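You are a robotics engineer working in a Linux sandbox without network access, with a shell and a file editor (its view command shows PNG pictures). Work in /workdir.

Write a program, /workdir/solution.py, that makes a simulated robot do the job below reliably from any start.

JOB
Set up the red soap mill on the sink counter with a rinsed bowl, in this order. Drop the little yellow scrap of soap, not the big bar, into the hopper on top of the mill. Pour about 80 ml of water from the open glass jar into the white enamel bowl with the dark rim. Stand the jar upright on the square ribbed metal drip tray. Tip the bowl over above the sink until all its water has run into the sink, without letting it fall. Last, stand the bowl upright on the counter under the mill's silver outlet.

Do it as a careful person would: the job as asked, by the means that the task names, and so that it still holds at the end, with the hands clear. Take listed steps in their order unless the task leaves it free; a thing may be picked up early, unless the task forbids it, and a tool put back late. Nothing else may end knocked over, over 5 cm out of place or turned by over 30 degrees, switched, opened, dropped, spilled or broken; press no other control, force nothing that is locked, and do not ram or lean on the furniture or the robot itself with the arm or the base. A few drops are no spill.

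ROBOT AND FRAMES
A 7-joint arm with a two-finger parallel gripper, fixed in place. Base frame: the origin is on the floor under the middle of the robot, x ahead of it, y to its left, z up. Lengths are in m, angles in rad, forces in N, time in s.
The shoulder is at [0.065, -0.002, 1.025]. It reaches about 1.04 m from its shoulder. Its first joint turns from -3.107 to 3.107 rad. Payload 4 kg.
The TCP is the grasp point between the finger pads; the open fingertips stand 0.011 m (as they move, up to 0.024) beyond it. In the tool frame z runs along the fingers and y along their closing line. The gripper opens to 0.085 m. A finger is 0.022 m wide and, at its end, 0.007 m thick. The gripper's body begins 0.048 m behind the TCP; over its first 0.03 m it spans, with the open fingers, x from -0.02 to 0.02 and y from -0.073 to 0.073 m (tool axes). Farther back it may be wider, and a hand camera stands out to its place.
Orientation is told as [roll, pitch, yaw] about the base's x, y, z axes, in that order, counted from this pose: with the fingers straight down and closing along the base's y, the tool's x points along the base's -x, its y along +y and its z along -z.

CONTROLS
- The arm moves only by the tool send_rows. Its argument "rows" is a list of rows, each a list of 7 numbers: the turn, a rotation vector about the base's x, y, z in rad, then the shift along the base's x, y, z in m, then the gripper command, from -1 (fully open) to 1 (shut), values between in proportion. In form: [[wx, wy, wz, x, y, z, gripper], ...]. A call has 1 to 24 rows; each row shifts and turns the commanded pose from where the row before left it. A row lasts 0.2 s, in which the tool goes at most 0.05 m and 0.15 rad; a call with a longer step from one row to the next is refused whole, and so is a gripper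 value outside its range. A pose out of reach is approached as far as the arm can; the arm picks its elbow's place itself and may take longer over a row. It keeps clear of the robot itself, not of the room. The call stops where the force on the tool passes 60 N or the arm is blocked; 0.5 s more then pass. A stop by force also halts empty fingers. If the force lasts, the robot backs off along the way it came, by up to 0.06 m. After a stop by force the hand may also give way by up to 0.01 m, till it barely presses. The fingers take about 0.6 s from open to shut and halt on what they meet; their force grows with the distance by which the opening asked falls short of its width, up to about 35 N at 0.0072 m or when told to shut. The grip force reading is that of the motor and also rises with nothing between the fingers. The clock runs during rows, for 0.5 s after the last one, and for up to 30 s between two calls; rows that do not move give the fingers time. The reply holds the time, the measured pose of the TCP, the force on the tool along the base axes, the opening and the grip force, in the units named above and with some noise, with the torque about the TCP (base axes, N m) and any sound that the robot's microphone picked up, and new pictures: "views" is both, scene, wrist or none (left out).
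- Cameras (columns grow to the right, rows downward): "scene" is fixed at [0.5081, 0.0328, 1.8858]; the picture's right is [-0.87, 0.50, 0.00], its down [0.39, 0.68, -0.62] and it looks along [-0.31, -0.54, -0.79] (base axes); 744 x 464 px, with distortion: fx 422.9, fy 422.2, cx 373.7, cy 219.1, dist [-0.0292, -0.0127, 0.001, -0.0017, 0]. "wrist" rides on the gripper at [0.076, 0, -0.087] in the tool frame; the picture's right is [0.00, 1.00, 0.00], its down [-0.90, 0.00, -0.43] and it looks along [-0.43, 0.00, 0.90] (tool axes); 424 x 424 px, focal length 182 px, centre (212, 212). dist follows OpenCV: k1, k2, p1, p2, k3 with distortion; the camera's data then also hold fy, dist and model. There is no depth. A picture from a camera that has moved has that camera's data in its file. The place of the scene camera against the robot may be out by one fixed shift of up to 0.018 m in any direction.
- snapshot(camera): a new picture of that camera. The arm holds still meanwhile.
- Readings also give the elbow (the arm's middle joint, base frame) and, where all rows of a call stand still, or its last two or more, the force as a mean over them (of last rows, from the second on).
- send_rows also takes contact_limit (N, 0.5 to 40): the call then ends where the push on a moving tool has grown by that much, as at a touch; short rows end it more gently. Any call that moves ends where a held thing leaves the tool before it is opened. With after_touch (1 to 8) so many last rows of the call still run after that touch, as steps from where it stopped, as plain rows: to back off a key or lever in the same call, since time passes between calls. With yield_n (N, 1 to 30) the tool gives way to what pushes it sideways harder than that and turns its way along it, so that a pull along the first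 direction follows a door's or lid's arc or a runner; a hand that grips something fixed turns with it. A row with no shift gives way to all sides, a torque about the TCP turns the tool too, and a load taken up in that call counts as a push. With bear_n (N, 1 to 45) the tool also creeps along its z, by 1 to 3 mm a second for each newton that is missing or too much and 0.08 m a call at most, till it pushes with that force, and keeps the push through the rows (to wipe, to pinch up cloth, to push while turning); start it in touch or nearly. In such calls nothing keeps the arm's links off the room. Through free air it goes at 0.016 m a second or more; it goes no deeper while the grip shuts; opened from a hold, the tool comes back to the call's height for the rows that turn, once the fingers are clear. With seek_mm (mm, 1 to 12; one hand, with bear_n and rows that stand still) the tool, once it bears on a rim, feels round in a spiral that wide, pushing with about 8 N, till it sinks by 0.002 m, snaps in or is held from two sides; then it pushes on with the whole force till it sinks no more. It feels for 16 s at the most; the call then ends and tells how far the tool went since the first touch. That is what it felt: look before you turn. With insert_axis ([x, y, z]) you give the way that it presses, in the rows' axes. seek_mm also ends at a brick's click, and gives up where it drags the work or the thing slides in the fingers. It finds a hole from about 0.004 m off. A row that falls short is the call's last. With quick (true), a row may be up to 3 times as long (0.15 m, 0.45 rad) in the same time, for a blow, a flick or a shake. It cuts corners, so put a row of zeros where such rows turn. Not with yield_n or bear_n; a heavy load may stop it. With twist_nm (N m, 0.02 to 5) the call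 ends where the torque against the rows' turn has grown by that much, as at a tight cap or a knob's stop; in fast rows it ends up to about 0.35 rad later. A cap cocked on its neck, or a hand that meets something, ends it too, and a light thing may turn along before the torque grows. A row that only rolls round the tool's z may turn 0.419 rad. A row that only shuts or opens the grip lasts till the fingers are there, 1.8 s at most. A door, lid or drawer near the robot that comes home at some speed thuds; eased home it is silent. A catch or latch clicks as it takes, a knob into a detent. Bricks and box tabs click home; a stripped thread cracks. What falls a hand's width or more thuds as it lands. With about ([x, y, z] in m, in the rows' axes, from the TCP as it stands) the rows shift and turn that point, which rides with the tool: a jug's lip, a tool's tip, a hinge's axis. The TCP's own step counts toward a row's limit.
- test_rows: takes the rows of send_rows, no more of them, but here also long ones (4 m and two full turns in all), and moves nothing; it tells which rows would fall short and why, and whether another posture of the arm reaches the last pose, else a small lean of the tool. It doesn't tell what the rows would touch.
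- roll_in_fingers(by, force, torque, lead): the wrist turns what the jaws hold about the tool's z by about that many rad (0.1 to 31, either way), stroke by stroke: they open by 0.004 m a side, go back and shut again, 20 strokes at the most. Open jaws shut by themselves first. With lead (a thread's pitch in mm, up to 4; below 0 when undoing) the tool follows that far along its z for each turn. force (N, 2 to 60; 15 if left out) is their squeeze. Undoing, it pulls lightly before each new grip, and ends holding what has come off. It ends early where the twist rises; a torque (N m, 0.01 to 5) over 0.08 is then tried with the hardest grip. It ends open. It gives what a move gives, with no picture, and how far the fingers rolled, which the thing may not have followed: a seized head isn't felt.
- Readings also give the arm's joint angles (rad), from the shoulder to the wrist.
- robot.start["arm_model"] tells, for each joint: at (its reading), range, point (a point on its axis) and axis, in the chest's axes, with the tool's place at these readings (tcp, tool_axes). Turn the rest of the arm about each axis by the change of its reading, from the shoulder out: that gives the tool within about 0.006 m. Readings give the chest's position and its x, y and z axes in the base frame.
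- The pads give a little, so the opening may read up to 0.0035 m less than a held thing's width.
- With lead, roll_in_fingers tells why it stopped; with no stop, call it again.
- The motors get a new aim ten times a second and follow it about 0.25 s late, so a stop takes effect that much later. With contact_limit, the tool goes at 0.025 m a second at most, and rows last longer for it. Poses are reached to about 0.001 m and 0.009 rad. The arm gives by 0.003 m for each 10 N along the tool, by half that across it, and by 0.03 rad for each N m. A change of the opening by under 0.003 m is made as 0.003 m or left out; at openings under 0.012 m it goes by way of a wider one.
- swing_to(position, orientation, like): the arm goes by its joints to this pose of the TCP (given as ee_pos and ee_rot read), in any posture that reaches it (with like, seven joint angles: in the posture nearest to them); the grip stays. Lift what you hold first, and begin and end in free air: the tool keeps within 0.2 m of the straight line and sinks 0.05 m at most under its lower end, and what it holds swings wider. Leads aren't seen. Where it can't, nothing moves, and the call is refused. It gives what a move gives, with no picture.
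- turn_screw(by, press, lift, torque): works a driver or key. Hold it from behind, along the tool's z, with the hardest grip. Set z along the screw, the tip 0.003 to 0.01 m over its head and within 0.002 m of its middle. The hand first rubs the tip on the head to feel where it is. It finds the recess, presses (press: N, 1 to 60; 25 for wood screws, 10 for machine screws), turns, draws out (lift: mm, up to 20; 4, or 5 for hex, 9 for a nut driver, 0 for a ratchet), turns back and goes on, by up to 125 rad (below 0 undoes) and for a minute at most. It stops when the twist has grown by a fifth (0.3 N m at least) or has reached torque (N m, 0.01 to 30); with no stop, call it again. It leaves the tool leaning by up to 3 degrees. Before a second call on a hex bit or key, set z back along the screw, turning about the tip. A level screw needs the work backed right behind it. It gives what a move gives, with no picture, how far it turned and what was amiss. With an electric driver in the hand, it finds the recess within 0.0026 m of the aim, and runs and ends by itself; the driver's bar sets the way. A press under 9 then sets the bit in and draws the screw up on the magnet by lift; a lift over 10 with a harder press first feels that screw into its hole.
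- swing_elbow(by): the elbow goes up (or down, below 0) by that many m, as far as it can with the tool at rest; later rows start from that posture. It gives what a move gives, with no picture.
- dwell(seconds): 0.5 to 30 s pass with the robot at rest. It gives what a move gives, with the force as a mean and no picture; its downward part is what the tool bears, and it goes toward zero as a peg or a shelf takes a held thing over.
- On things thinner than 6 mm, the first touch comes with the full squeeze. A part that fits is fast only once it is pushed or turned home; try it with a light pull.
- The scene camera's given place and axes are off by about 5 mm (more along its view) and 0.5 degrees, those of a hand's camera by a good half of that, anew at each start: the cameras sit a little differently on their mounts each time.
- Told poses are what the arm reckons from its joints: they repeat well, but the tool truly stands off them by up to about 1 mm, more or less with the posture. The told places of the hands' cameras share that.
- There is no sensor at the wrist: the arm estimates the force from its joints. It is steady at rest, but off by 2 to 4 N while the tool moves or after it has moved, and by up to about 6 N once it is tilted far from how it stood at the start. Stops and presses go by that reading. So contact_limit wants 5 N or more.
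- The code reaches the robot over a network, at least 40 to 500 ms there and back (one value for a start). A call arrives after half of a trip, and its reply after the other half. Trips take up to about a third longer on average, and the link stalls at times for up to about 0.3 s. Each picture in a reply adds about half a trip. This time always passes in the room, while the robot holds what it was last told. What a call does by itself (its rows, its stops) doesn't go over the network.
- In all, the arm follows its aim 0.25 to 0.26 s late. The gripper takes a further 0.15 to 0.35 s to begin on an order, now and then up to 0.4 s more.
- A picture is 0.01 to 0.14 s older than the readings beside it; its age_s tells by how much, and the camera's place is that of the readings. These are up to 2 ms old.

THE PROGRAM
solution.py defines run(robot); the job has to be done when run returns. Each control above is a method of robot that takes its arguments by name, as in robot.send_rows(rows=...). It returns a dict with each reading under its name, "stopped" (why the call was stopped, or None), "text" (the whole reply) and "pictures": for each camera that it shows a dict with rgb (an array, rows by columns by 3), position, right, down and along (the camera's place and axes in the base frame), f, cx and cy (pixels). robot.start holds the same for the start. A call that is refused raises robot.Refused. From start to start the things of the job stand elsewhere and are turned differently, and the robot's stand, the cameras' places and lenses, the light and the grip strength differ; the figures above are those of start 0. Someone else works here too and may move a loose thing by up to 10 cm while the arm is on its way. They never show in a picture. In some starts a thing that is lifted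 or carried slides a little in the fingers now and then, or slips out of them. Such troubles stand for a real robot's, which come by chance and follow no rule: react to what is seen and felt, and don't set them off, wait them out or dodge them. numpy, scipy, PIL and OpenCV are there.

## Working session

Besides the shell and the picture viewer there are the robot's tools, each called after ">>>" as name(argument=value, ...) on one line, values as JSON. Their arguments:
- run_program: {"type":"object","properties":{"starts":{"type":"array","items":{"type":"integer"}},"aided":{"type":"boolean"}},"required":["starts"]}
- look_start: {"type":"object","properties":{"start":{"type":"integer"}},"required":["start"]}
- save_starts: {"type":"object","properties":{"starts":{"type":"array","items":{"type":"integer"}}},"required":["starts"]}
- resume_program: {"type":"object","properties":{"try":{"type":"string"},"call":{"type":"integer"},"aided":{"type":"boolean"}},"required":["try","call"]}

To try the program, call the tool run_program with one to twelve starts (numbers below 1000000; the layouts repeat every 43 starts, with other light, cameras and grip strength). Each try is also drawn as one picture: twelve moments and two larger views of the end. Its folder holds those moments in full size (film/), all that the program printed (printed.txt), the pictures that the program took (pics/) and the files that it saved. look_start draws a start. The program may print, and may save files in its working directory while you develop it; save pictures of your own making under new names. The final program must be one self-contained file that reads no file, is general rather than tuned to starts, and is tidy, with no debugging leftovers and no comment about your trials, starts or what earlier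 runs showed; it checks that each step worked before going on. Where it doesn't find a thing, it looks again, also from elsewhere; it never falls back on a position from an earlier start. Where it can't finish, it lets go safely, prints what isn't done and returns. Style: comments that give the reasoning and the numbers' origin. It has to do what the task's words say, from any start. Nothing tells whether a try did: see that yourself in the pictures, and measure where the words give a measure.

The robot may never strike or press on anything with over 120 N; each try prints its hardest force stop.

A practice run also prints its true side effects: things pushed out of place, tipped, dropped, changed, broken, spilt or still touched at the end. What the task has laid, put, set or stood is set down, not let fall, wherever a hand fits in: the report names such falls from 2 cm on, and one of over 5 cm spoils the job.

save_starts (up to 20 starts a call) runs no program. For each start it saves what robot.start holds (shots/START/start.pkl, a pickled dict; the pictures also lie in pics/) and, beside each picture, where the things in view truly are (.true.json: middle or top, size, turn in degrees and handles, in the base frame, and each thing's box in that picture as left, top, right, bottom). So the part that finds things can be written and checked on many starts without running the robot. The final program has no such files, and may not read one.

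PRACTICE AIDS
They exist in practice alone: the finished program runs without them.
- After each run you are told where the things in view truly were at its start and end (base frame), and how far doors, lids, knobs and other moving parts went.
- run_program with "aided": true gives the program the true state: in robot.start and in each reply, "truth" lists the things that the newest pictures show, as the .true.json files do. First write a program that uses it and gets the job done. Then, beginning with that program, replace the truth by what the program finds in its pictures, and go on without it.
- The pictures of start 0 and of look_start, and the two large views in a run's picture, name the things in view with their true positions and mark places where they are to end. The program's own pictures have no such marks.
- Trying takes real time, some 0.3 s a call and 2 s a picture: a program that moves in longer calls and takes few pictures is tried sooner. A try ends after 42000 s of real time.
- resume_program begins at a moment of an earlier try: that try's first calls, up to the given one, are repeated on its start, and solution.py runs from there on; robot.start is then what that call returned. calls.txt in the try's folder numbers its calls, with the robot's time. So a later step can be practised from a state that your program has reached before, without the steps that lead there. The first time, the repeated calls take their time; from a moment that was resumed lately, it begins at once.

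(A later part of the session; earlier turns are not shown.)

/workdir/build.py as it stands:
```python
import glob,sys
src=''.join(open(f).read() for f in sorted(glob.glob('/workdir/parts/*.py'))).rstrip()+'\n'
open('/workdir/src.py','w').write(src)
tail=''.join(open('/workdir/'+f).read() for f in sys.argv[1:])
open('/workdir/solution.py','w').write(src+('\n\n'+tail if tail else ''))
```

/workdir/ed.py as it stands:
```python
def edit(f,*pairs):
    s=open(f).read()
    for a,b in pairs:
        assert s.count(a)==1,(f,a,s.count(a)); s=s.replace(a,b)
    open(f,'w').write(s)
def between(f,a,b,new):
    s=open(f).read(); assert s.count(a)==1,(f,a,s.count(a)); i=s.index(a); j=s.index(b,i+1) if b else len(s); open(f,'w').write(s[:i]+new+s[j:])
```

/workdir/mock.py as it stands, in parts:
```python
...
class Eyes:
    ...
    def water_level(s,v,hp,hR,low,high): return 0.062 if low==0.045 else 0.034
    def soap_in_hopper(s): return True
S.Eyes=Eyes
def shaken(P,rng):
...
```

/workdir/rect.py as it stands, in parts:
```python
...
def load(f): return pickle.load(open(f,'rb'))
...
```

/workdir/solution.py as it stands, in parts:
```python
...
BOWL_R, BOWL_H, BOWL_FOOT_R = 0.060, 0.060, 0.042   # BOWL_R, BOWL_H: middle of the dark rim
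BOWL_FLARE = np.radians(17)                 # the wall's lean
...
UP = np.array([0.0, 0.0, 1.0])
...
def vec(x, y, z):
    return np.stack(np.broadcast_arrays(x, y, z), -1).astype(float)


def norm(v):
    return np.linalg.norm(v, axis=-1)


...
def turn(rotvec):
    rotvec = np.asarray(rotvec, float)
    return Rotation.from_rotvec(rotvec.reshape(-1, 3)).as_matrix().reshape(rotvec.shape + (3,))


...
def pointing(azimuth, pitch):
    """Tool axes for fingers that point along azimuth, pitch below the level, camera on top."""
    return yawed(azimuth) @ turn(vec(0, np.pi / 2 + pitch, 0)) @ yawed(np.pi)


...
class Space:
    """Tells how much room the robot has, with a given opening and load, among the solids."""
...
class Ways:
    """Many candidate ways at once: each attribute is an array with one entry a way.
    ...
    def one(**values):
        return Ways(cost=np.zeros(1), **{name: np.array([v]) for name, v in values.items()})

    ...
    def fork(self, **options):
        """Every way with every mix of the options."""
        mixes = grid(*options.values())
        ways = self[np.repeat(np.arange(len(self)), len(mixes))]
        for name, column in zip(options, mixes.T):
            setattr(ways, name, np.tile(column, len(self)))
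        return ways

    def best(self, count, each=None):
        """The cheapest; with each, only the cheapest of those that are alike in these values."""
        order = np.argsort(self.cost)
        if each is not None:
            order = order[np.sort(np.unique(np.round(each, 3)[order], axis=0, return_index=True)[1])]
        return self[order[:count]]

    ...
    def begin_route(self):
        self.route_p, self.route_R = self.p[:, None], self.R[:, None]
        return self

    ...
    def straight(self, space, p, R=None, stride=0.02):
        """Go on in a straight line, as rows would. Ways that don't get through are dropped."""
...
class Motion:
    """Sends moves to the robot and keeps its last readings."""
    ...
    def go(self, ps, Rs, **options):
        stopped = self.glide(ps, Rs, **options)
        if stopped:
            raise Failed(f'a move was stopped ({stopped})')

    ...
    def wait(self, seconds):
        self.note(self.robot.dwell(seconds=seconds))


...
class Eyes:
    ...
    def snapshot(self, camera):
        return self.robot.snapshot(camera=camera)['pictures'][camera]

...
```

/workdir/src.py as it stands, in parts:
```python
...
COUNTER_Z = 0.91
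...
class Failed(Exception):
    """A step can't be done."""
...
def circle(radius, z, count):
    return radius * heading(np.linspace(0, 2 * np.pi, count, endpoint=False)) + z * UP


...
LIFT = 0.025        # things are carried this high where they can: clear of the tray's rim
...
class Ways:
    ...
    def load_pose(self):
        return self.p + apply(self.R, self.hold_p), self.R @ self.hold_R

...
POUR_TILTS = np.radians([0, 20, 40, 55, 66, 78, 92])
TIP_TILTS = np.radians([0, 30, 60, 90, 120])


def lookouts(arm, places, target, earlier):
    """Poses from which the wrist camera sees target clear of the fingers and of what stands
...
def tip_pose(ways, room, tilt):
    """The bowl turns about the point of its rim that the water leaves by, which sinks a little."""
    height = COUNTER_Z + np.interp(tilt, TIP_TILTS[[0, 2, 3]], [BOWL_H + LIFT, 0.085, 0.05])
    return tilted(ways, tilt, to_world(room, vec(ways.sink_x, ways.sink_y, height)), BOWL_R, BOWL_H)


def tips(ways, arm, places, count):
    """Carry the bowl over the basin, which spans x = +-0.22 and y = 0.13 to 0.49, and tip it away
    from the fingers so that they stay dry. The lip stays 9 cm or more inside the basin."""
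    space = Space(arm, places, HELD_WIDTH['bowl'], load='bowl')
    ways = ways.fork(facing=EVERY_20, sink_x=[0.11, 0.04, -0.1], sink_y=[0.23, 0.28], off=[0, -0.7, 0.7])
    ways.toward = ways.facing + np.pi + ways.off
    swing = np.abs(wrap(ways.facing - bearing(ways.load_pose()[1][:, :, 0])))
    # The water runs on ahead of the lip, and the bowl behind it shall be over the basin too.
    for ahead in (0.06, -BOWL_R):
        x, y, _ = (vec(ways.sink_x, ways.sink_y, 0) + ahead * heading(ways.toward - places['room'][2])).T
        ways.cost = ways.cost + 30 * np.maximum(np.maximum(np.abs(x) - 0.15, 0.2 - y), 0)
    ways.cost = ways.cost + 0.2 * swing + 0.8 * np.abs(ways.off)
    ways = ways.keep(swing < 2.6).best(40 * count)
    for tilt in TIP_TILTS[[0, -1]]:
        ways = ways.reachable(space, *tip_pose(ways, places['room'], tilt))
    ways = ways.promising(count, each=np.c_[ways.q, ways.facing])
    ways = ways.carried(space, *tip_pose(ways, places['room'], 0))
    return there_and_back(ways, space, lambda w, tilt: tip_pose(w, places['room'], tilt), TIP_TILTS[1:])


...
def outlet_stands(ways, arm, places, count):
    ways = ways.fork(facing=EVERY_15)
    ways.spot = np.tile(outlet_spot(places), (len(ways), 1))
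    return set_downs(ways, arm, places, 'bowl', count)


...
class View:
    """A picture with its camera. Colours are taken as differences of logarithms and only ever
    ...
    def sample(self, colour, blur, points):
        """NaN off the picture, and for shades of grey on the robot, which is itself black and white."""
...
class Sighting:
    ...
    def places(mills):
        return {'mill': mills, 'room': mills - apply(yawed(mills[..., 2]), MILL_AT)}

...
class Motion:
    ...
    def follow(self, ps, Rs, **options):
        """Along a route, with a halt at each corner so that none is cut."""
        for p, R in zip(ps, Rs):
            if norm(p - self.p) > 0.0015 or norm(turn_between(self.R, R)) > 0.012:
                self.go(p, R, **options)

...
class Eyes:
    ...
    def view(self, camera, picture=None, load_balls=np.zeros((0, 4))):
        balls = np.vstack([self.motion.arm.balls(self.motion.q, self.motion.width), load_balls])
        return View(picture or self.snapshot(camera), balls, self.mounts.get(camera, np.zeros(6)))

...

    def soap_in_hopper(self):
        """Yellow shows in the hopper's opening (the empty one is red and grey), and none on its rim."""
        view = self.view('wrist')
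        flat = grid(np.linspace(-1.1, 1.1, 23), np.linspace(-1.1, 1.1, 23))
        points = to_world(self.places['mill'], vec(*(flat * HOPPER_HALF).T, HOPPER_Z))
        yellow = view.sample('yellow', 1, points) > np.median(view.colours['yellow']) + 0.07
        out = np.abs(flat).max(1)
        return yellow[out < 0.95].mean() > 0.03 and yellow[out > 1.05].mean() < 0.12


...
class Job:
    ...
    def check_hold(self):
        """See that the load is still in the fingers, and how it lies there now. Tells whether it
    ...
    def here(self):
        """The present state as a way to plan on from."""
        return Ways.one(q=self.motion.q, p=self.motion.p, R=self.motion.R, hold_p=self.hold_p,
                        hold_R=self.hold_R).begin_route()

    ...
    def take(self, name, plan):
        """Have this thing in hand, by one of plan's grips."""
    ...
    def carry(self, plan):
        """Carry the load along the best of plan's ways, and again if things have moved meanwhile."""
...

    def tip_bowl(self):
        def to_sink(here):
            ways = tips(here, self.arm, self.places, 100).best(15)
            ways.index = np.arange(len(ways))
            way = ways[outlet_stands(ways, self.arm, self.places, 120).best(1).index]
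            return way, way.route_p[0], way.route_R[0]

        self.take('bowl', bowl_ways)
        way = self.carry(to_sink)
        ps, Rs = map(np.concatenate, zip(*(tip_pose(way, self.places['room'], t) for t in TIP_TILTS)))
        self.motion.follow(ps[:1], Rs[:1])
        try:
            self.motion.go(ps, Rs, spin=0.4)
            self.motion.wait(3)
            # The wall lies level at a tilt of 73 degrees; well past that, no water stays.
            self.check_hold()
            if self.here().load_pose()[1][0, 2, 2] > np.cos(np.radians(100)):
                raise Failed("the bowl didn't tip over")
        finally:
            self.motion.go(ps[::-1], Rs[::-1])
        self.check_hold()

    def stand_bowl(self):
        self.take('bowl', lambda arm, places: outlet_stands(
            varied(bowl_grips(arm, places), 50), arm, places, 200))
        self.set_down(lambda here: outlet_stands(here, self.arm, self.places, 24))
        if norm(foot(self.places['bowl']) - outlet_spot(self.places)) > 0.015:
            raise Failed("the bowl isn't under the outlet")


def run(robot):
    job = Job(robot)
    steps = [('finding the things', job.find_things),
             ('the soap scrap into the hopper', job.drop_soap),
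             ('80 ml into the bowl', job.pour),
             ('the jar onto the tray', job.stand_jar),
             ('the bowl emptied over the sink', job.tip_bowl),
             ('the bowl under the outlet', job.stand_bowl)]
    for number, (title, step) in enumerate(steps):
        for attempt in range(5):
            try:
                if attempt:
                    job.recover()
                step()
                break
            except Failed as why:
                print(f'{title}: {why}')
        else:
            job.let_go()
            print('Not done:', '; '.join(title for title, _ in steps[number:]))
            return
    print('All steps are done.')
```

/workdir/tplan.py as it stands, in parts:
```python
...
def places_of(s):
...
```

View /workdir/v/a.png

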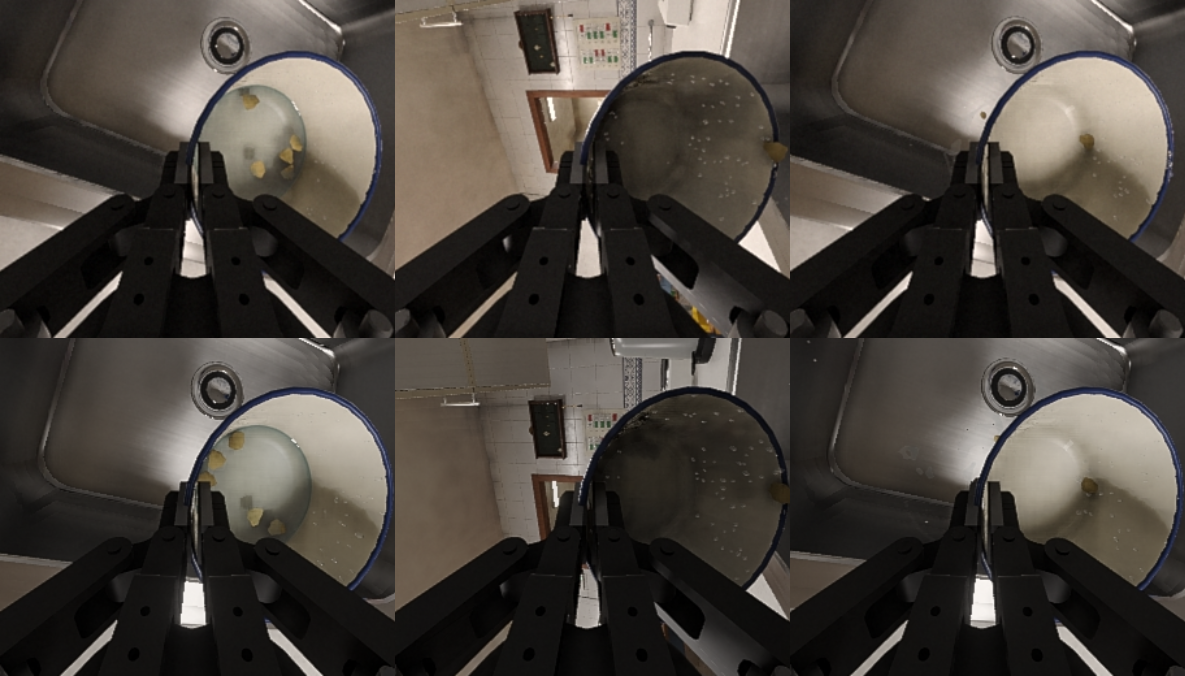

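```bash
cd /workdir; export OMP_NUM_THREADS=1 OPENBLAS_NUM_THREADS=1; cp solution.py final_028.py; python3 - <<'E'
import pickle,numpy as np,tplan
D={}
for n in (147,167):
    st=pickle.load(open(f'shots/{n%43}/start.pkl','rb')); P=tplan.places_of(n%43)
    D[n]=({k:(np.array(v).tolist() if k!='arm_model' else {a:np.array(b).tolist() for a,b in v.items() if not isinstance(b,str)}) for k,v in st.items() if k in('arm_model','chest position')},P['room'].tolist(),P['mill'].tolist())
open('dev_flake.py','w').write('_D=%r\n'%D+'''
def run(robot):
    st,room,mill=_D[147 if robot.start['ee_pos'][1]>0.2 else 167]
    class R_: pass
    r=R_(); r.start={**robot.start,**st}; r.send_rows=robot.send_rows; r.dwell=robot.dwell; r.Refused=robot.Refused
    m=Motion(r); m.grip=1.0; places={'room':np.array(room),'mill':np.array(mill)}
    w=Ways.one().fork(a=[0]); 
    # the nominal hold on the bowl: the wall at the fingers, the bowl toward the tool's +y
    wall=turn([0,BOWL_FLARE,0]); hp=hR=None
    for cam in (1,-1):
        gR=wall@pointing(cam*np.pi/2,np.pi/2); gp=vec(BOWL_R-0.001,0,BOWL_H)-0.003*wall[:,2]
        if (gR.T@-gp)[1]>0: hp,hR=gR.T@-gp,gR.T
    space=Space(m.arm,places,0.0065,load='bowl')
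    for k in range(2):
        A=m.R@hR; print('tilt %.0f'%np.degrees(np.arccos(A[2,2])),'tcp',m.p.round(3))
        axis=np.cross(UP,A[:,2]); axis/=norm(axis); down=np.cross(axis,A[:,2]); lip=m.p+m.R@hp+BOWL_H*A[:,2]+BOWL_R*down
        w=Ways.one(q=m.q,p=m.p,R=m.R,hold_p=hp,hold_R=hR).begin_route().fork(higher=[0,.02,.04,.06,.08,.1]); T=turn(axis*np.radians(15)); w.cost=10*w.higher
        try: w=w.straight(space,lip+T@(m.p-lip)+w.higher[:,None]*UP,np.tile(T@m.R,(len(w),1,1))).best(1)
        except Failed: print('no way'); break
        print('higher',w.higher); m.go(w.p,w.R,spin=0.4); m.wait(1); robot.snapshot(camera='wrist')
''')
E
python3 build.py dev_flake.py
```

```text
(no output)
```

>>> resume_program(try="028_start147", call=106)

```text
start 147: the program ran to its end; ended at 239 s after 6 calls; force stops 0; side effects: flake bowl tipped; flake bowl is still touched; picture: runs/029_start147/film.png
truly, at the start (base frame, m): soap end middle [0.694, -0.045, 0.916], turned -43.0 degrees; soap mill hopper top [0.764, 0.057, 1.086], turned -45.0 degrees; glass jar middle [0.646, 0.029, 0.996], turned -41.0 degrees; enamel bowl middle [0.568, 0.377, 0.94], turned -38.0 degrees; drip tray top [0.794, 0.351, 0.911], turned -135.0 degrees; sink bowl middle [0.372, 0.683, 0.752], turned -45.0 degrees; mill catch spot top [0.701, 0.119, 0.91], turned -135.0 degrees; soap mill crank middle [0.776, 0.045, 1.045], turned to -0.0 degrees (shut 0.0, open 360.0)
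truly, at the end (base frame, m): soap end middle [0.765, 0.066, 1.091], turned -45.0 degrees; soap mill hopper top [0.764, 0.057, 1.086], turned -45.0 degrees; glass jar middle [0.793, 0.351, 1.0], turned -40.0 degrees; enamel bowl middle [0.37, 0.571, 1.215], turned 168.0 degrees; sink bowl middle [0.372, 0.683, 0.752], turned -45.0 degrees; tap spout middle [0.482, 0.793, 1.182], turned to 0.0 degrees (shut 0.0, open 60.0); tap lever middle [0.58, 0.806, 0.982], turned to -0.0 degrees (shut 0.0, open 40.0); iron water filter tap middle [0.828, 0.417, 1.229], turned to 0.0 degrees (shut 0.0, open 90.0)
truly, parts that move: soap mill crank turns from 0 (shut) to 360 (open) degrees: -0 at the start, -0 to -0 on the way, 0 at the end; iron water filter tap turns from 0 (shut) to 90 (open) degrees: 0 at the start, 0 to 0 on the way, 0 at the end; conditioner dispenser plunger slides from 0 (shut) to 22 (open) mm: -0 at the start, -0 to -0 on the way, -0 at the end; top wash counter drawer slides from 0 (shut) to 475 (open) mm: 0 at the start, 0 to 0 on the way, 0 at the end; detergent dispenser plunger slides from 0 (shut) to 22 (open) mm: -0 at the start, -0 to -0 on the way, -0 at the end; second wash counter drawer slides from 0 (shut) to 475 (open) mm: 0 at the start, 0 to 0 on the way, 0 at the end; tap spout turns from 0 (shut) to 60 (open) degrees: 0 at the start, 0 to 0 on the way, 0 at the end; tap lever turns from 0 (shut) to 40 (open) degrees: -0 at the start, -0 to -0 on the way, -0 at the end
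tilt 119 tcp [0.392 0.571 1.064]
higher [0.1]
tilt 134 tcp [0.411 0.554 1.146]
higher [0.1]
```

>>> resume_program(try="028_start167", call=133)

```text
start 167: the program ran to its end; ended at 253 s after 6 calls; force stops 0; side effects: flake bowl tipped; flake bowl is still touched; picture: runs/030_start167/film.png
truly, at the start (base frame, m): soap end middle [0.112, -0.619, 0.916], turned 96.0 degrees; soap mill hopper top [0.057, -0.693, 1.086], turned -135.0 degrees; glass jar middle [0.19, -0.517, 0.996], turned -45.0 degrees; enamel bowl middle [0.301, -0.583, 0.94], turned 41.0 degrees; drip tray top [0.419, -0.716, 0.911], turned 135.0 degrees; sink bowl middle [0.683, -0.302, 0.752], turned -135.0 degrees; mill catch spot top [0.119, -0.631, 0.91], turned 135.0 degrees
truly, at the end (base frame, m): soap mill hopper top [0.057, -0.693, 1.086], turned -135.0 degrees; glass jar middle [0.417, -0.715, 1.0], turned -150.0 degrees; enamel bowl middle [0.566, -0.291, 1.213], turned -113.0 degrees; sink bowl middle [0.683, -0.302, 0.752], turned -135.0 degrees; mill catch spot top [0.119, -0.631, 0.91], turned 135.0 degrees; tap spout middle [0.793, -0.412, 1.182], turned to 0.0 degrees (shut 0.0, open 60.0); tap lever middle [0.806, -0.509, 0.982], turned to -0.0 degrees (shut 0.0, open 40.0); iron water filter tap middle [0.417, -0.757, 1.229], turned to 0.0 degrees (shut 0.0, open 90.0)
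truly, parts that move: tap spout turns from 0 (shut) to 60 (open) degrees: 0 at the start, 0 to 0 on the way, 0 at the end; iron water filter tap turns from 0 (shut) to 90 (open) degrees: 0 at the start, 0 to 0 on the way, 0 at the end; soap mill crank turns from 0 (shut) to 360 (open) degrees: -0 at the start, -0 to -0 on the way, 0 at the end; conditioner dispenser plunger slides from 0 (shut) to 22 (open) mm: -0 at the start, -0 to -0 on the way, -0 at the end; top wash counter drawer slides from 0 (shut) to 475 (open) mm: 0 at the start, 0 to 0 on the way, 0 at the end; detergent dispenser plunger slides from 0 (shut) to 22 (open) mm: -0 at the start, -0 to -0 on the way, -0 at the end; tap lever turns from 0 (shut) to 40 (open) degrees: -0 at the start, -0 to -0 on the way, -0 at the end; second wash counter drawer slides from 0 (shut) to 475 (open) mm: 0 at the start, 0 to 0 on the way, 0 at the end
tilt 120 tcp [ 0.562 -0.314  1.062]
higher [0.1]
tilt 135 tcp [ 0.542 -0.328  1.144]
higher [0.1]
```

```bash
cd /workdir; python3 build.py; md5sum solution.py final_028.py; python3 - <<'E'
import glob,cv2,numpy as np
R=[]
for d in ('029_start147','030_start167'):
    F=sorted(glob.glob(f'runs/{d}/pics/*_wrist.png')); print(F[-3:])
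    R.append(np.hstack([cv2.resize(cv2.imread(f)[120:380,100:404],None,fx=1.2,fy=1.2) for f in F[-2:]]))
cv2.imwrite('v/a.png',np.vstack(R))
E
```

```text
d2dd0e1b87c6f80412cdbd4af198f512  solution.py
d2dd0e1b87c6f80412cdbd4af198f512  final_028.py
['runs/029_start147/pics/136_wrist.png', 'runs/029_start147/pics/139_wrist.png']
['runs/030_start167/pics/165_wrist.png', 'runs/030_start167/pics/168_wrist.png']
```

View /workdir/v/a.png

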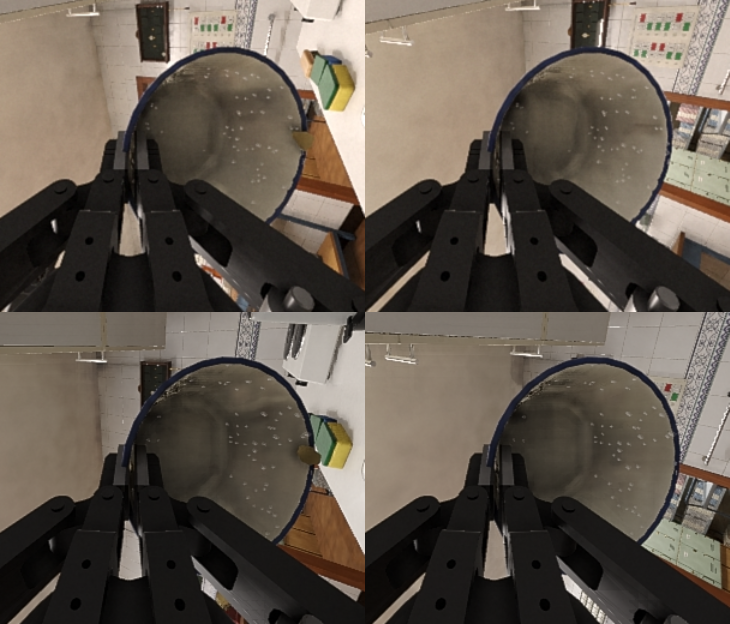

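```bash
cd /workdir; export OMP_NUM_THREADS=1 OPENBLAS_NUM_THREADS=1; cp -r parts parts_bak_028; python3 - <<'E'
from ed import edit, between
edit('parts/d_steps.py',
("TIP_TILTS = np.radians([0, 30, 60, 90, 120])\n","""TIP_TILTS = np.radians([0, 30, 60, 90, 120])
# A flake of soap that catches on the bowl's lip falls only when the wall is nearly sheer.
FLAKE_TILTS = np.radians([0, 30, 60, 90, 120, 135, 150])
"""),
('''    """The bowl turns about the point of its rim that the water leaves by, which sinks a little."""
    height = COUNTER_Z + np.interp(tilt, TIP_TILTS[[0, 2, 3]], [BOWL_H + LIFT, 0.085, 0.05])
''','''    """The bowl turns about the point of its rim that the water leaves by, which sinks a little.
    Past 120 degrees it has to rise, as the wrist comes down."""
    height = COUNTER_Z + np.interp(np.degrees(tilt), [60, 90, 120, 150], [BOWL_H + LIFT, 0.05, 0.05, 0.25])
'''),
("def tips(ways, arm, places, count):","def tips(ways, arm, places, count, tilts=TIP_TILTS):"),
("    for tilt in TIP_TILTS[[0, -1]]:\n","    for tilt in tilts[[0, -1]]:\n"),
("tip_pose(w, places['room'], tilt), TIP_TILTS[1:])","tip_pose(w, places['room'], tilt), tilts[1:])"))
edit('parts/g_eyes.py',
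("    def soap_in_hopper(self):",'''    def flake_in_bowl(self, hold_p, hold_R):
        """A spot on the floor of the held bowl, or low on its wall, is far yellower than the enamel."""
        spots = np.vstack([circle(r, 0.004 + 2 * max(r - 0.034, 0), 60) for r in np.arange(0, 0.045, 0.002)])
        points = self.motion.p + (hold_p + spots @ hold_R.T) @ self.motion.R.T
        yellow = self.view('wrist').sample('yellow', 1.5, points)
        return np.nanmax(yellow) - np.nanmedian(yellow) > 0.17

    def soap_in_hopper(self):'''))
between('parts/h_job.py','    def tip_bowl(self):','    def stand_bowl(self):','''    def rinse_bowl(self):
        self.take('bowl', bowl_ways)
        self.tip(TIP_TILTS)
        if self.eyes.flake_in_bowl(self.hold_p, self.hold_R):
            try:
                self.tip(FLAKE_TILTS)
            except Failed as why:       # the water is out, so the job can go on
                print(f'A flake of soap may be left in the bowl: {why}')

    def tip(self, tilts):
        def to_sink(here):
            ways = tips(here, self.arm, self.places, 100, tilts).best(15)
            ways.index = np.arange(len(ways))
            way = ways[outlet_stands(ways, self.arm, self.places, 120).best(1).index]
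            return way, way.route_p[0], way.route_R[0]

        way = self.carry(to_sink)
        ps, Rs = map(np.concatenate, zip(*(tip_pose(way, self.places['room'], t) for t in tilts)))
        self.motion.follow(ps[:1], Rs[:1])
        try:
            self.motion.go(ps, Rs, spin=0.4)
            self.motion.wait(3)
            # The wall lies level at a tilt of 73 degrees; well past that, no water stays.
            self.check_hold()
            if self.here().load_pose()[1][0, 2, 2] > np.cos(np.radians(100)):
                raise Failed("the bowl didn't tip over")
        finally:
            self.motion.go(ps[::-1], Rs[::-1])
        self.check_hold()

''')
edit('parts/h_job.py',("job.tip_bowl)","job.rinse_bowl)"))
edit('mock.py',("    def soap_in_hopper(s): return True","    def soap_in_hopper(s): return True\n    def flake_in_bowl(s,*a): return True"))
E
python3 -c "
import glob
open('src.py','w').write(''.join(open(f).read() for f in sorted(glob.glob('parts/*.py'))).rstrip()+'\n')"
cat > tflk.py <<'E'
import glob,pickle,numpy as np,src as S
from scipy.spatial.transform import Rotation as Rot
O=[]
for run in sorted(sum([glob.glob('runs/'+p+'*') for p in('015','016','019','022','026')],[])):
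    V=[d for d in(pickle.load(open(f,'rb')) for f in sorted(glob.glob(run+'/v*.pkl'))[-14:]) if d['who'].endswith(('tip_bowl>_ch2>check_hold>view>snapshot','tip_bowl>check_hold>view>snapshot')) ]
    if not V: continue
    d=V[-1]; r=d['reading']; v=S.View(d,[],d['mounts']['wrist']); p=np.array(r['ee_pos']); R=Rot.from_euler('xyz',r['ee_rot']).as_matrix()@S.TOOL_DOWN; hp,hR=d['hold']
    spots=np.vstack([S.circle(q,0.004+2*max(q-0.034,0),60) for q in np.arange(0,0.045,0.002)])
    y=v.sample('yellow',1.5,p+(hp+spots@hR.T)@R.T); O.append((round(float(np.nanmax(y)-np.nanmedian(y)),2),run[5:]))
print(len(O),sorted(O)[-6:],sorted(O)[len(O)//2])
E
python3 tflk.py; awk '{print $1":"$4}' mock_a.txt | tr '\n' ' '
```

```text
39 [(0.11, '019_start130'), (0.11, '022_start132'), (0.11, '022_start134'), (0.12, '019_start157'), (0.16, '016_start116'), (0.22, '022_start137')] (0.09, '022_start129')
0:swing 1:swing 2:swing 3:swing 4:swing 5:swing 6:swing 7:swing 8:swing 9:swing 10:swing 11:swing 12:swing 13:swing 14:swing 15:swing 16:swing 17:swing 18:swing 19:swing 20:swing 21:swing 22:swing 23:swing 24:swing 25:swing 26:swing 27:swing 28:swing 29:swing 30:swing 31:swing 32:swing 33:swing 34:swing 35:swing 36:swing 37:swing 38:swing 39:swing 40:swing 41:swing 42:swing 
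```

```bash
cd /workdir; export OMP_NUM_THREADS=1 OPENBLAS_NUM_THREADS=1; cat > tflk.py <<'E'
import glob,pickle,json,cv2,numpy as np,src as S
from scipy.spatial.transform import Rotation as Rot
C=[]
for run in sorted(sum([glob.glob('runs/'+p+'*') for p in('015','016','019','022','026')],[])):
    V=[d for d in(pickle.load(open(f,'rb')) for f in sorted(glob.glob(run+'/v*.pkl'))[-14:]) if d['who'].endswith(('tip_bowl>_ch2>check_hold>view>snapshot','tip_bowl>check_hold>view>snapshot')) ]
    if not V: continue
    d=V[-1]; r=d['reading']; C.append((run[10:],S.View(d,[],d['mounts']['wrist']),np.array(r['ee_pos']),Rot.from_euler('xyz',r['ee_rot']).as_matrix()@S.TOOL_DOWN,*d['hold']))
ref=[c for c in C if c[4][1]>0][0]
for n in (147,167):   # no logs: same grip as ref, so borrow its geometry
    F=sorted(glob.glob(f'runs/028_start{n}/pics/*_wrist.json')); up=[json.load(open(f))['along'][2] for f in F]; k=len(F)-12+int(np.argmax(up[-12:]))+1
    v=S.View({**json.load(open(F[k])),'rgb':cv2.imread(F[k][:-4]+'png')[...,::-1]},[]); v.position,v.axes=ref[1].position,ref[1].axes; C.append(('*%d'%n,v,*ref[2:]))
spots=np.vstack([S.circle(q,0.004+2*max(q-0.034,0),60) for q in np.arange(0,0.045,0.002)])
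for name,f in (('blue-median',lambda v,P:(lambda b:np.nanmedian(b)-np.nanmin(b))(v.sample('blue',1.5,P))),('blue local',lambda v,P:np.nanmax(v.sample('blue',8,P)-v.sample('blue',1.5,P)))):
    O=sorted((round(float(f(v,p+(hp+spots@hR.T)@R.T)),2),n) for n,v,p,R,hp,hR in C); print(name,O[len(O)//2][0],O[-7:])
E
python3 tflk.py; awk '{print $1":"$3}' mock_a.txt | awk -F: '$2>125' | tr '\n' ' '
```

```text
blue-median 0.19 [(0.21, 'tart134'), (0.21, 'tart166'), (0.21, 'tart21'), (0.22, 'tart136'), (0.47, '*167'), (0.48, 'tart137'), (0.49, '*147')]
blue local 0.13 [(0.17, 'tart126'), (0.18, 'tart108'), (0.18, 'tart187'), (0.22, 'tart123'), (0.29, 'tart137'), (0.3, '*167'), (0.35, '*147')]
0:181 1:172 2:163 3:166 4:182 5:176 6:209 7:166 8:183 9:167 10:164 11:178 12:163 13:163 14:166 15:176 16:221 17:181 18:175 19:176 20:163 21:175 22:221 23:207 24:167 25:166 26:185 27:168 28:244 29:167 30:180 31:176 32:165 33:162 34:175 35:182 36:164 37:177 38:210 39:165 40:166 41:225 42:166 
```

```bash
cd /workdir; export OMP_NUM_THREADS=1 OPENBLAS_NUM_THREADS=1; python3 - <<'E'
from ed import edit
edit('parts/g_eyes.py',
('''"""A spot on the floor of the held bowl, or low on its wall, is far yellower than the enamel."""''',
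 '''"""Whether soap lies on the floor of the held bowl or low on its wall. A flake is about 0.45
        less blue than the enamel; shadows are up to 0.2."""'''),
("""        yellow = self.view('wrist').sample('yellow', 1.5, points)
        return np.nanmax(yellow) - np.nanmedian(yellow) > 0.17
""","""        blue = self.view('wrist').sample('blue', 1.5, points)
        return np.nanmedian(blue) - np.nanmin(blue) > 0.33
"""))
E
python3 build.py; awk 'length>110' solution.py | wc -l; timeout 1500 python3 mock.py "range(43)" > mock_a.txt 2>&1; wc -l < mock_a.txt; grep -v "| Poured about 78 ml. / All steps are done.$" mock_a.txt | cut -c1-220
```

```text
0
43
```

```bash
cd /workdir; python3 build.py; md5sum solution.py
```

```text
ac239d3439ed336ef8f29a767af812d6  solution.py
```

>>> run_program(starts=[147,167,137])

```text
start 147: the program ran to its end; ended at 254 s after 124 calls; force stops 0; side effects: none; picture: runs/031_start147/film.png
truly, at the start (base frame, m): soap end middle [0.694, -0.045, 0.916], turned -43.0 degrees; soap mill hopper top [0.764, 0.057, 1.086], turned -45.0 degrees; glass jar middle [0.646, 0.029, 0.996], turned -41.0 degrees; enamel bowl middle [0.568, 0.377, 0.94], turned -38.0 degrees; drip tray top [0.794, 0.351, 0.911], turned -135.0 degrees; sink bowl middle [0.372, 0.683, 0.752], turned -45.0 degrees; mill catch spot top [0.701, 0.119, 0.91], turned -135.0 degrees; soap mill crank middle [0.776, 0.045, 1.045], turned to -0.0 degrees (shut 0.0, open 360.0)
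truly, at the end (base frame, m): soap end middle [0.769, 0.069, 1.097], turned -44.0 degrees; soap mill hopper top [0.764, 0.057, 1.086], turned -45.0 degrees; glass jar middle [0.793, 0.353, 1.0], turned -40.0 degrees; enamel bowl middle [0.702, 0.12, 0.94], turned -90.0 degrees; drip tray top [0.794, 0.351, 0.911], turned -135.0 degrees; sink bowl middle [0.372, 0.683, 0.752], turned -45.0 degrees; mill catch spot top [0.701, 0.119, 0.91], turned -135.0 degrees; soap mill crank middle [0.776, 0.045, 1.045], turned to 0.0 degrees (shut 0.0, open 360.0); soap mill pusher middle [0.841, 0.177, 0.951], turned -45.0 degrees; ribbed drip tray middle [0.794, 0.351, 0.916], turned -135.0 degrees; top wash counter drawer middle [0.838, 0.119, 0.787], slid to 0.0 (shut 0.0, open 0.475); iron water filter tap middle [0.828, 0.417, 1.229], turned to 0.0 degrees (shut 0.0, open 90.0); conditioner dispenser plunger middle [0.986, 0.265, 1.178], slid to -0.0 (shut 0.0, open 0.022); laundry soap bar middle [0.822, 0.564, 0.927], turned -45.0 degrees
truly, parts that move: soap mill crank turns from 0 (shut) to 360 (open) degrees: -0 at the start, -0 to -0 on the way, 0 at the end; iron water filter tap turns from 0 (shut) to 90 (open) degrees: 0 at the start, 0 to 0 on the way, 0 at the end; conditioner dispenser plunger slides from 0 (shut) to 22 (open) mm: -0 at the start, -0 to -0 on the way, -0 at the end; top wash counter drawer slides from 0 (shut) to 475 (open) mm: 0 at the start, 0 to 0 on the way, 0 at the end; detergent dispenser plunger slides from 0 (shut) to 22 (open) mm: -0 at the start, -0 to -0 on the way, -0 at the end; second wash counter drawer slides from 0 (shut) to 475 (open) mm: 0 at the start, 0 to 0 on the way, 0 at the end; tap spout turns from 0 (shut) to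 60 (open) degrees: 0 at the start, 0 to 0 on the way, 0 at the end; tap lever turns from 0 (shut) to 40 (open) degrees: -0 at the start, -0 to -0 on the way, -0 at the end
Poured about 80 ml.
All steps are done.

start 167: the program ran to its end; ended at 267 s after 149 calls; force stops 0; side effects: none; picture: runs/031_start167/film.png
truly, at the start (base frame, m): soap end middle [0.112, -0.619, 0.916], turned 96.0 degrees; soap mill hopper top [0.057, -0.693, 1.086], turned -135.0 degrees; glass jar middle [0.19, -0.517, 0.996], turned -45.0 degrees; enamel bowl middle [0.301, -0.583, 0.94], turned 41.0 degrees; drip tray top [0.419, -0.716, 0.911], turned 135.0 degrees; sink bowl middle [0.683, -0.302, 0.752], turned -135.0 degrees; mill catch spot top [0.119, -0.631, 0.91], turned 135.0 degrees
truly, at the end (base frame, m): soap end middle [0.05, -0.689, 1.091], turned 47.0 degrees; soap mill hopper top [0.057, -0.693, 1.086], turned -135.0 degrees; glass jar middle [0.417, -0.715, 1.0], turned -150.0 degrees; enamel bowl middle [0.117, -0.631, 0.94], turned -14.0 degrees; sink bowl middle [0.683, -0.302, 0.752], turned -135.0 degrees; mill catch spot top [0.119, -0.631, 0.91], turned 135.0 degrees; soap mill crank middle [0.045, -0.705, 1.045], turned to -0.0 degrees (shut 0.0, open 360.0); soap mill pusher middle [0.177, -0.771, 0.951], turned -135.0 degrees; ribbed drip tray middle [0.419, -0.716, 0.916], turned 135.0 degrees; top wash counter drawer middle [0.119, -0.767, 0.787], slid to 0.0 (shut 0.0, open 0.475); iron water filter tap middle [0.417, -0.757, 1.229], turned to 0.0 degrees (shut 0.0, open 90.0); conditioner dispenser plunger middle [0.265, -0.916, 1.178], slid to -0.0 (shut 0.0, open 0.022); dosing cup middle [-0.047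, -0.928, 0.948], turned -135.0 degrees; second wash counter drawer middle [0.119, -0.767, 0.641], slid to 0.0 (shut 0.0, open 0.475)
truly, parts that move: tap spout turns from 0 (shut) to 60 (open) degrees: 0 at the start, 0 to 0 on the way, 0 at the end; iron water filter tap turns from 0 (shut) to 90 (open) degrees: 0 at the start, 0 to 0 on the way, 0 at the end; soap mill crank turns from 0 (shut) to 360 (open) degrees: -0 at the start, -0 to -0 on the way, -0 at the end; conditioner dispenser plunger slides from 0 (shut) to 22 (open) mm: -0 at the start, -0 to -0 on the way, -0 at the end; top wash counter drawer slides from 0 (shut) to 475 (open) mm: 0 at the start, 0 to 0 on the way, 0 at the end; detergent dispenser plunger slides from 0 (shut) to 22 (open) mm: -0 at the start, -0 to -0 on the way, -0 at the end; second wash counter drawer slides from 0 (shut) to 475 (open) mm: 0 at the start, 0 to 0 on the way, 0 at the end; tap lever turns from 0 (shut) to 40 (open) degrees: -0 at the start, -0 to -0 on the way, -0 at the end
Poured about 77 ml.
All steps are done.

start 137: the program ran to its end; ended at 241 s after 128 calls; force stops 0; side effects: none; picture: runs/031_start137/film.png
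truly, at the start (base frame, m): soap end middle [0.028, -0.588, 0.916], turned -177.0 degrees; soap mill hopper top [0.057, -0.693, 1.086], turned -135.0 degrees; glass jar middle [0.204, -0.38, 0.996], turned 175.0 degrees; enamel bowl middle [0.327, -0.477, 0.94], turned 89.0 degrees; drip tray top [0.415, -0.712, 0.911], turned 135.0 degrees; sink bowl middle [0.683, -0.302, 0.752], turned -135.0 degrees; mill catch spot top [0.119, -0.631, 0.91], turned 135.0 degrees
truly, at the end (base frame, m): soap end middle [0.059, -0.7, 1.091], turned -133.0 degrees; soap mill hopper top [0.057, -0.693, 1.086], turned -135.0 degrees; glass jar middle [0.415, -0.712, 1.0], turned -169.0 degrees; enamel bowl middle [0.119, -0.631, 0.94], turned 34.0 degrees; drip tray top [0.415, -0.712, 0.911], turned 135.0 degrees; sink bowl middle [0.683, -0.302, 0.752], turned -135.0 degrees; mill catch spot top [0.119, -0.631, 0.91], turned 135.0 degrees; soap mill crank middle [0.045, -0.705, 1.045], turned to 0.0 degrees (shut 0.0, open 360.0); soap mill pusher middle [0.177, -0.771, 0.951], turned -135.0 degrees; ribbed drip tray middle [0.415, -0.712, 0.916], turned 135.0 degrees; top wash counter drawer middle [0.119, -0.767, 0.787], slid to 0.0 (shut 0.0, open 0.475); iron water filter tap middle [0.417, -0.757, 1.229], turned to 0.0 degrees (shut 0.0, open 90.0); conditioner dispenser plunger middle [0.265, -0.916, 1.178], slid to -0.0 (shut 0.0, open 0.022); dosing cup middle [-0.052, -0.924, 0.948], turned -135.0 degrees; second wash counter drawer middle [0.119, -0.767, 0.641], slid to 0.0 (shut 0.0, open 0.475)
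truly, parts that move: tap spout turns from 0 (shut) to 60 (open) degrees: 0 at the start, 0 to 0 on the way, 0 at the end; soap mill crank turns from 0 (shut) to 360 (open) degrees: -0 at the start, -0 to -0 on the way, 0 at the end; iron water filter tap turns from 0 (shut) to 90 (open) degrees: 0 at the start, 0 to 0 on the way, 0 at the end; conditioner dispenser plunger slides from 0 (shut) to 22 (open) mm: -0 at the start, -0 to -0 on the way, -0 at the end; top wash counter drawer slides from 0 (shut) to 475 (open) mm: 0 at the start, 0 to 0 on the way, 0 at the end; second wash counter drawer slides from 0 (shut) to 475 (open) mm: 0 at the start, 0 to 0 on the way, 0 at the end; tap lever turns from 0 (shut) to 40 (open) degrees: -0 at the start, -0 to -0 on the way, -0 at the end; kettle switch turns from 0 (shut) to 14 (open) degrees: 0 at the start, 0 to 0 on the way, 0 at the end
Poured about 74 ml.
All steps are done.
```

```bash
cd /workdir && md5sum solution.py && ls && cat build.py && cat fin.py && ls parts && wc -l solution.py && ls tries 2>/dev/null | tail -20
```

```text
ac239d3439ed336ef8f29a767af812d6  solution.py
__pycache__
build.py
cal.py
calib.py
dev_aided.py
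dev_drag.py
dev_exp.py
dev_exp2.py
dev_flake.py
dev_log.py
dev_resume.py
dev_slip.py
dev_slip2.py
dev_sw.py
dev_truth.py
ed.py
fin.py
final_028.py
fing.py
fing2.py
fing3.py
fitshape.py
hop.py
jcrop.py
jfeat.py
kin0.py
lay.py
lib.py
look.py
mock.py
mock_a.txt
mock_b.txt
mock_c.txt
mont.py
parts
parts_bak_016
parts_bak_025
parts_bak_028
pics
plot_lay.py
pv.py
rect.py
res.pkl
ringcal.pkl
rows.pkl
runs
shots
show_truth.py
solution.py
src.py
start0
t114.py
t123.py
t130.py
t144.py
t28.py
t40.py
tb.py
tb1.py
tb2.py
tfl.py
tfl2.py
tflk.py
tga.py
th.py
th1.py
th2.py
th3.py
tlev.py
tlie.pkl
tlie.py
tlie2.py
tlie3.py
tm2.py
tmask.py
tmount.py
tmp.py
tplan.py
trep.py
treplay.py
troom.py
ts1.py
ts2.py
tsearch.py
tsee.py
tshow.py
tsl.py
tsoap.pkl
tsoap.py
tsoap2.py
tsoap3.py
tst.py
tst2.py
tst3.py
tst4.py
tst5.py
ttray.pkl
ttray.py
tw10.py
tw11.py
tw12.py
tw13.py
tw14.py
tw15.py
tw16.py
tw5.py
tw6.py
tw7.py
tw8.py
tw9.py
twat0.py
twat1.py
twat2.py
twat3.py
twat4.py
v
wat.pkl
wat.py
watc.pkl
wcrop.py
wet.py
import glob,sys
src=''.join(open(f).read() for f in sorted(glob.glob('/workdir/parts/*.py'))).rstrip()+'\n'
open('/workdir/src.py','w').write(src)
tail=''.join(open('/workdir/'+f).read() for f in sys.argv[1:])
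open('/workdir/solution.py','w').write(src+('\n\n'+tail if tail else ''))
"""close-ups of hopper and bowl from the pictures of runs made with the clean file"""
import sys,glob,json,numpy as np,cv2,src as S,tplan
def crop(f,point,half,size=200):
    c=json.load(open(f)); A=np.array([c['right'],c['down'],c['along']]); l=A@(point-c['position'])
    if l[2]<0.05: return None
    x,y=l[:2]/l[2]*c['f']+[c['cx'],c['cy']]; r=half/l[2]*c['f']
    if not(10<x<414 and 10<y<414): return None
    M=np.array([[size/2/r,0,size/2-x*size/2/r],[0,size/2/r,size/2-y*size/2/r]])
    return cv2.warpAffine(cv2.imread(f[:-4]+'png'),M,(size,size),flags=cv2.INTER_CUBIC),np.array(c['position'])
H,B=[],[]
for run in sorted(glob.glob('runs/'+sys.argv[1]+'*')):
    n=int(run.split('start')[1]); P=tplan.places_of(n%43); hop=S.vec(*P['mill'][:2],1.11); F=sorted(glob.glob(run+'/pics/*_wrist.json'))
    # the check after the drop: a lone wrist snapshot after three or more moves by rows, with the hopper close before the camera
    calls=[l.split()[-1] for l in open(run+'/calls.txt')]; im=np.zeros((200,200,3),np.uint8)
    for f in F:
        c=crop(f,hop,0.045); j=json.load(open(f))
        if c and S.norm(c[1]-hop)<0.27 and (c[1]-hop)[2]>0.08 and abs(np.dot(j['right'],hop-c[1]))<0.012 and np.dot(j['down'],hop-c[1])>-0.02:
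            if not im.any() or int(f.split('/')[-1][:3])-k<=12: im=c[0]; k=int(f.split('/')[-1][:3]); cv2.putText(im,'pic %d'%k,(120,16),0,0.5,(0,255,255),1)
    b=[c for f in F[-3:] for c in [crop(f,S.outlet_spot(P)+0.03*S.UP,0.085)] if c]; b=b[-1][0] if b else np.zeros((200,200,3),np.uint8)
    for i,L in((im,H),(b,B)): cv2.putText(i,str(n),(3,16),0,0.55,(0,255,0),2); L.append(i)
def rows(L): L=L+[0*L[0]]*(-len(L)%6); return np.vstack([np.hstack(L[i:i+6]) for i in range(0,len(L),6)])
cv2.imwrite('v/a.png',np.vstack([rows(H),rows(B)]))
a_head.py
b_model.py
c_plan.py
d_steps.py
e_see.py
f_motion.py
g_eyes.py
h_job.py
2053 solution.py
```

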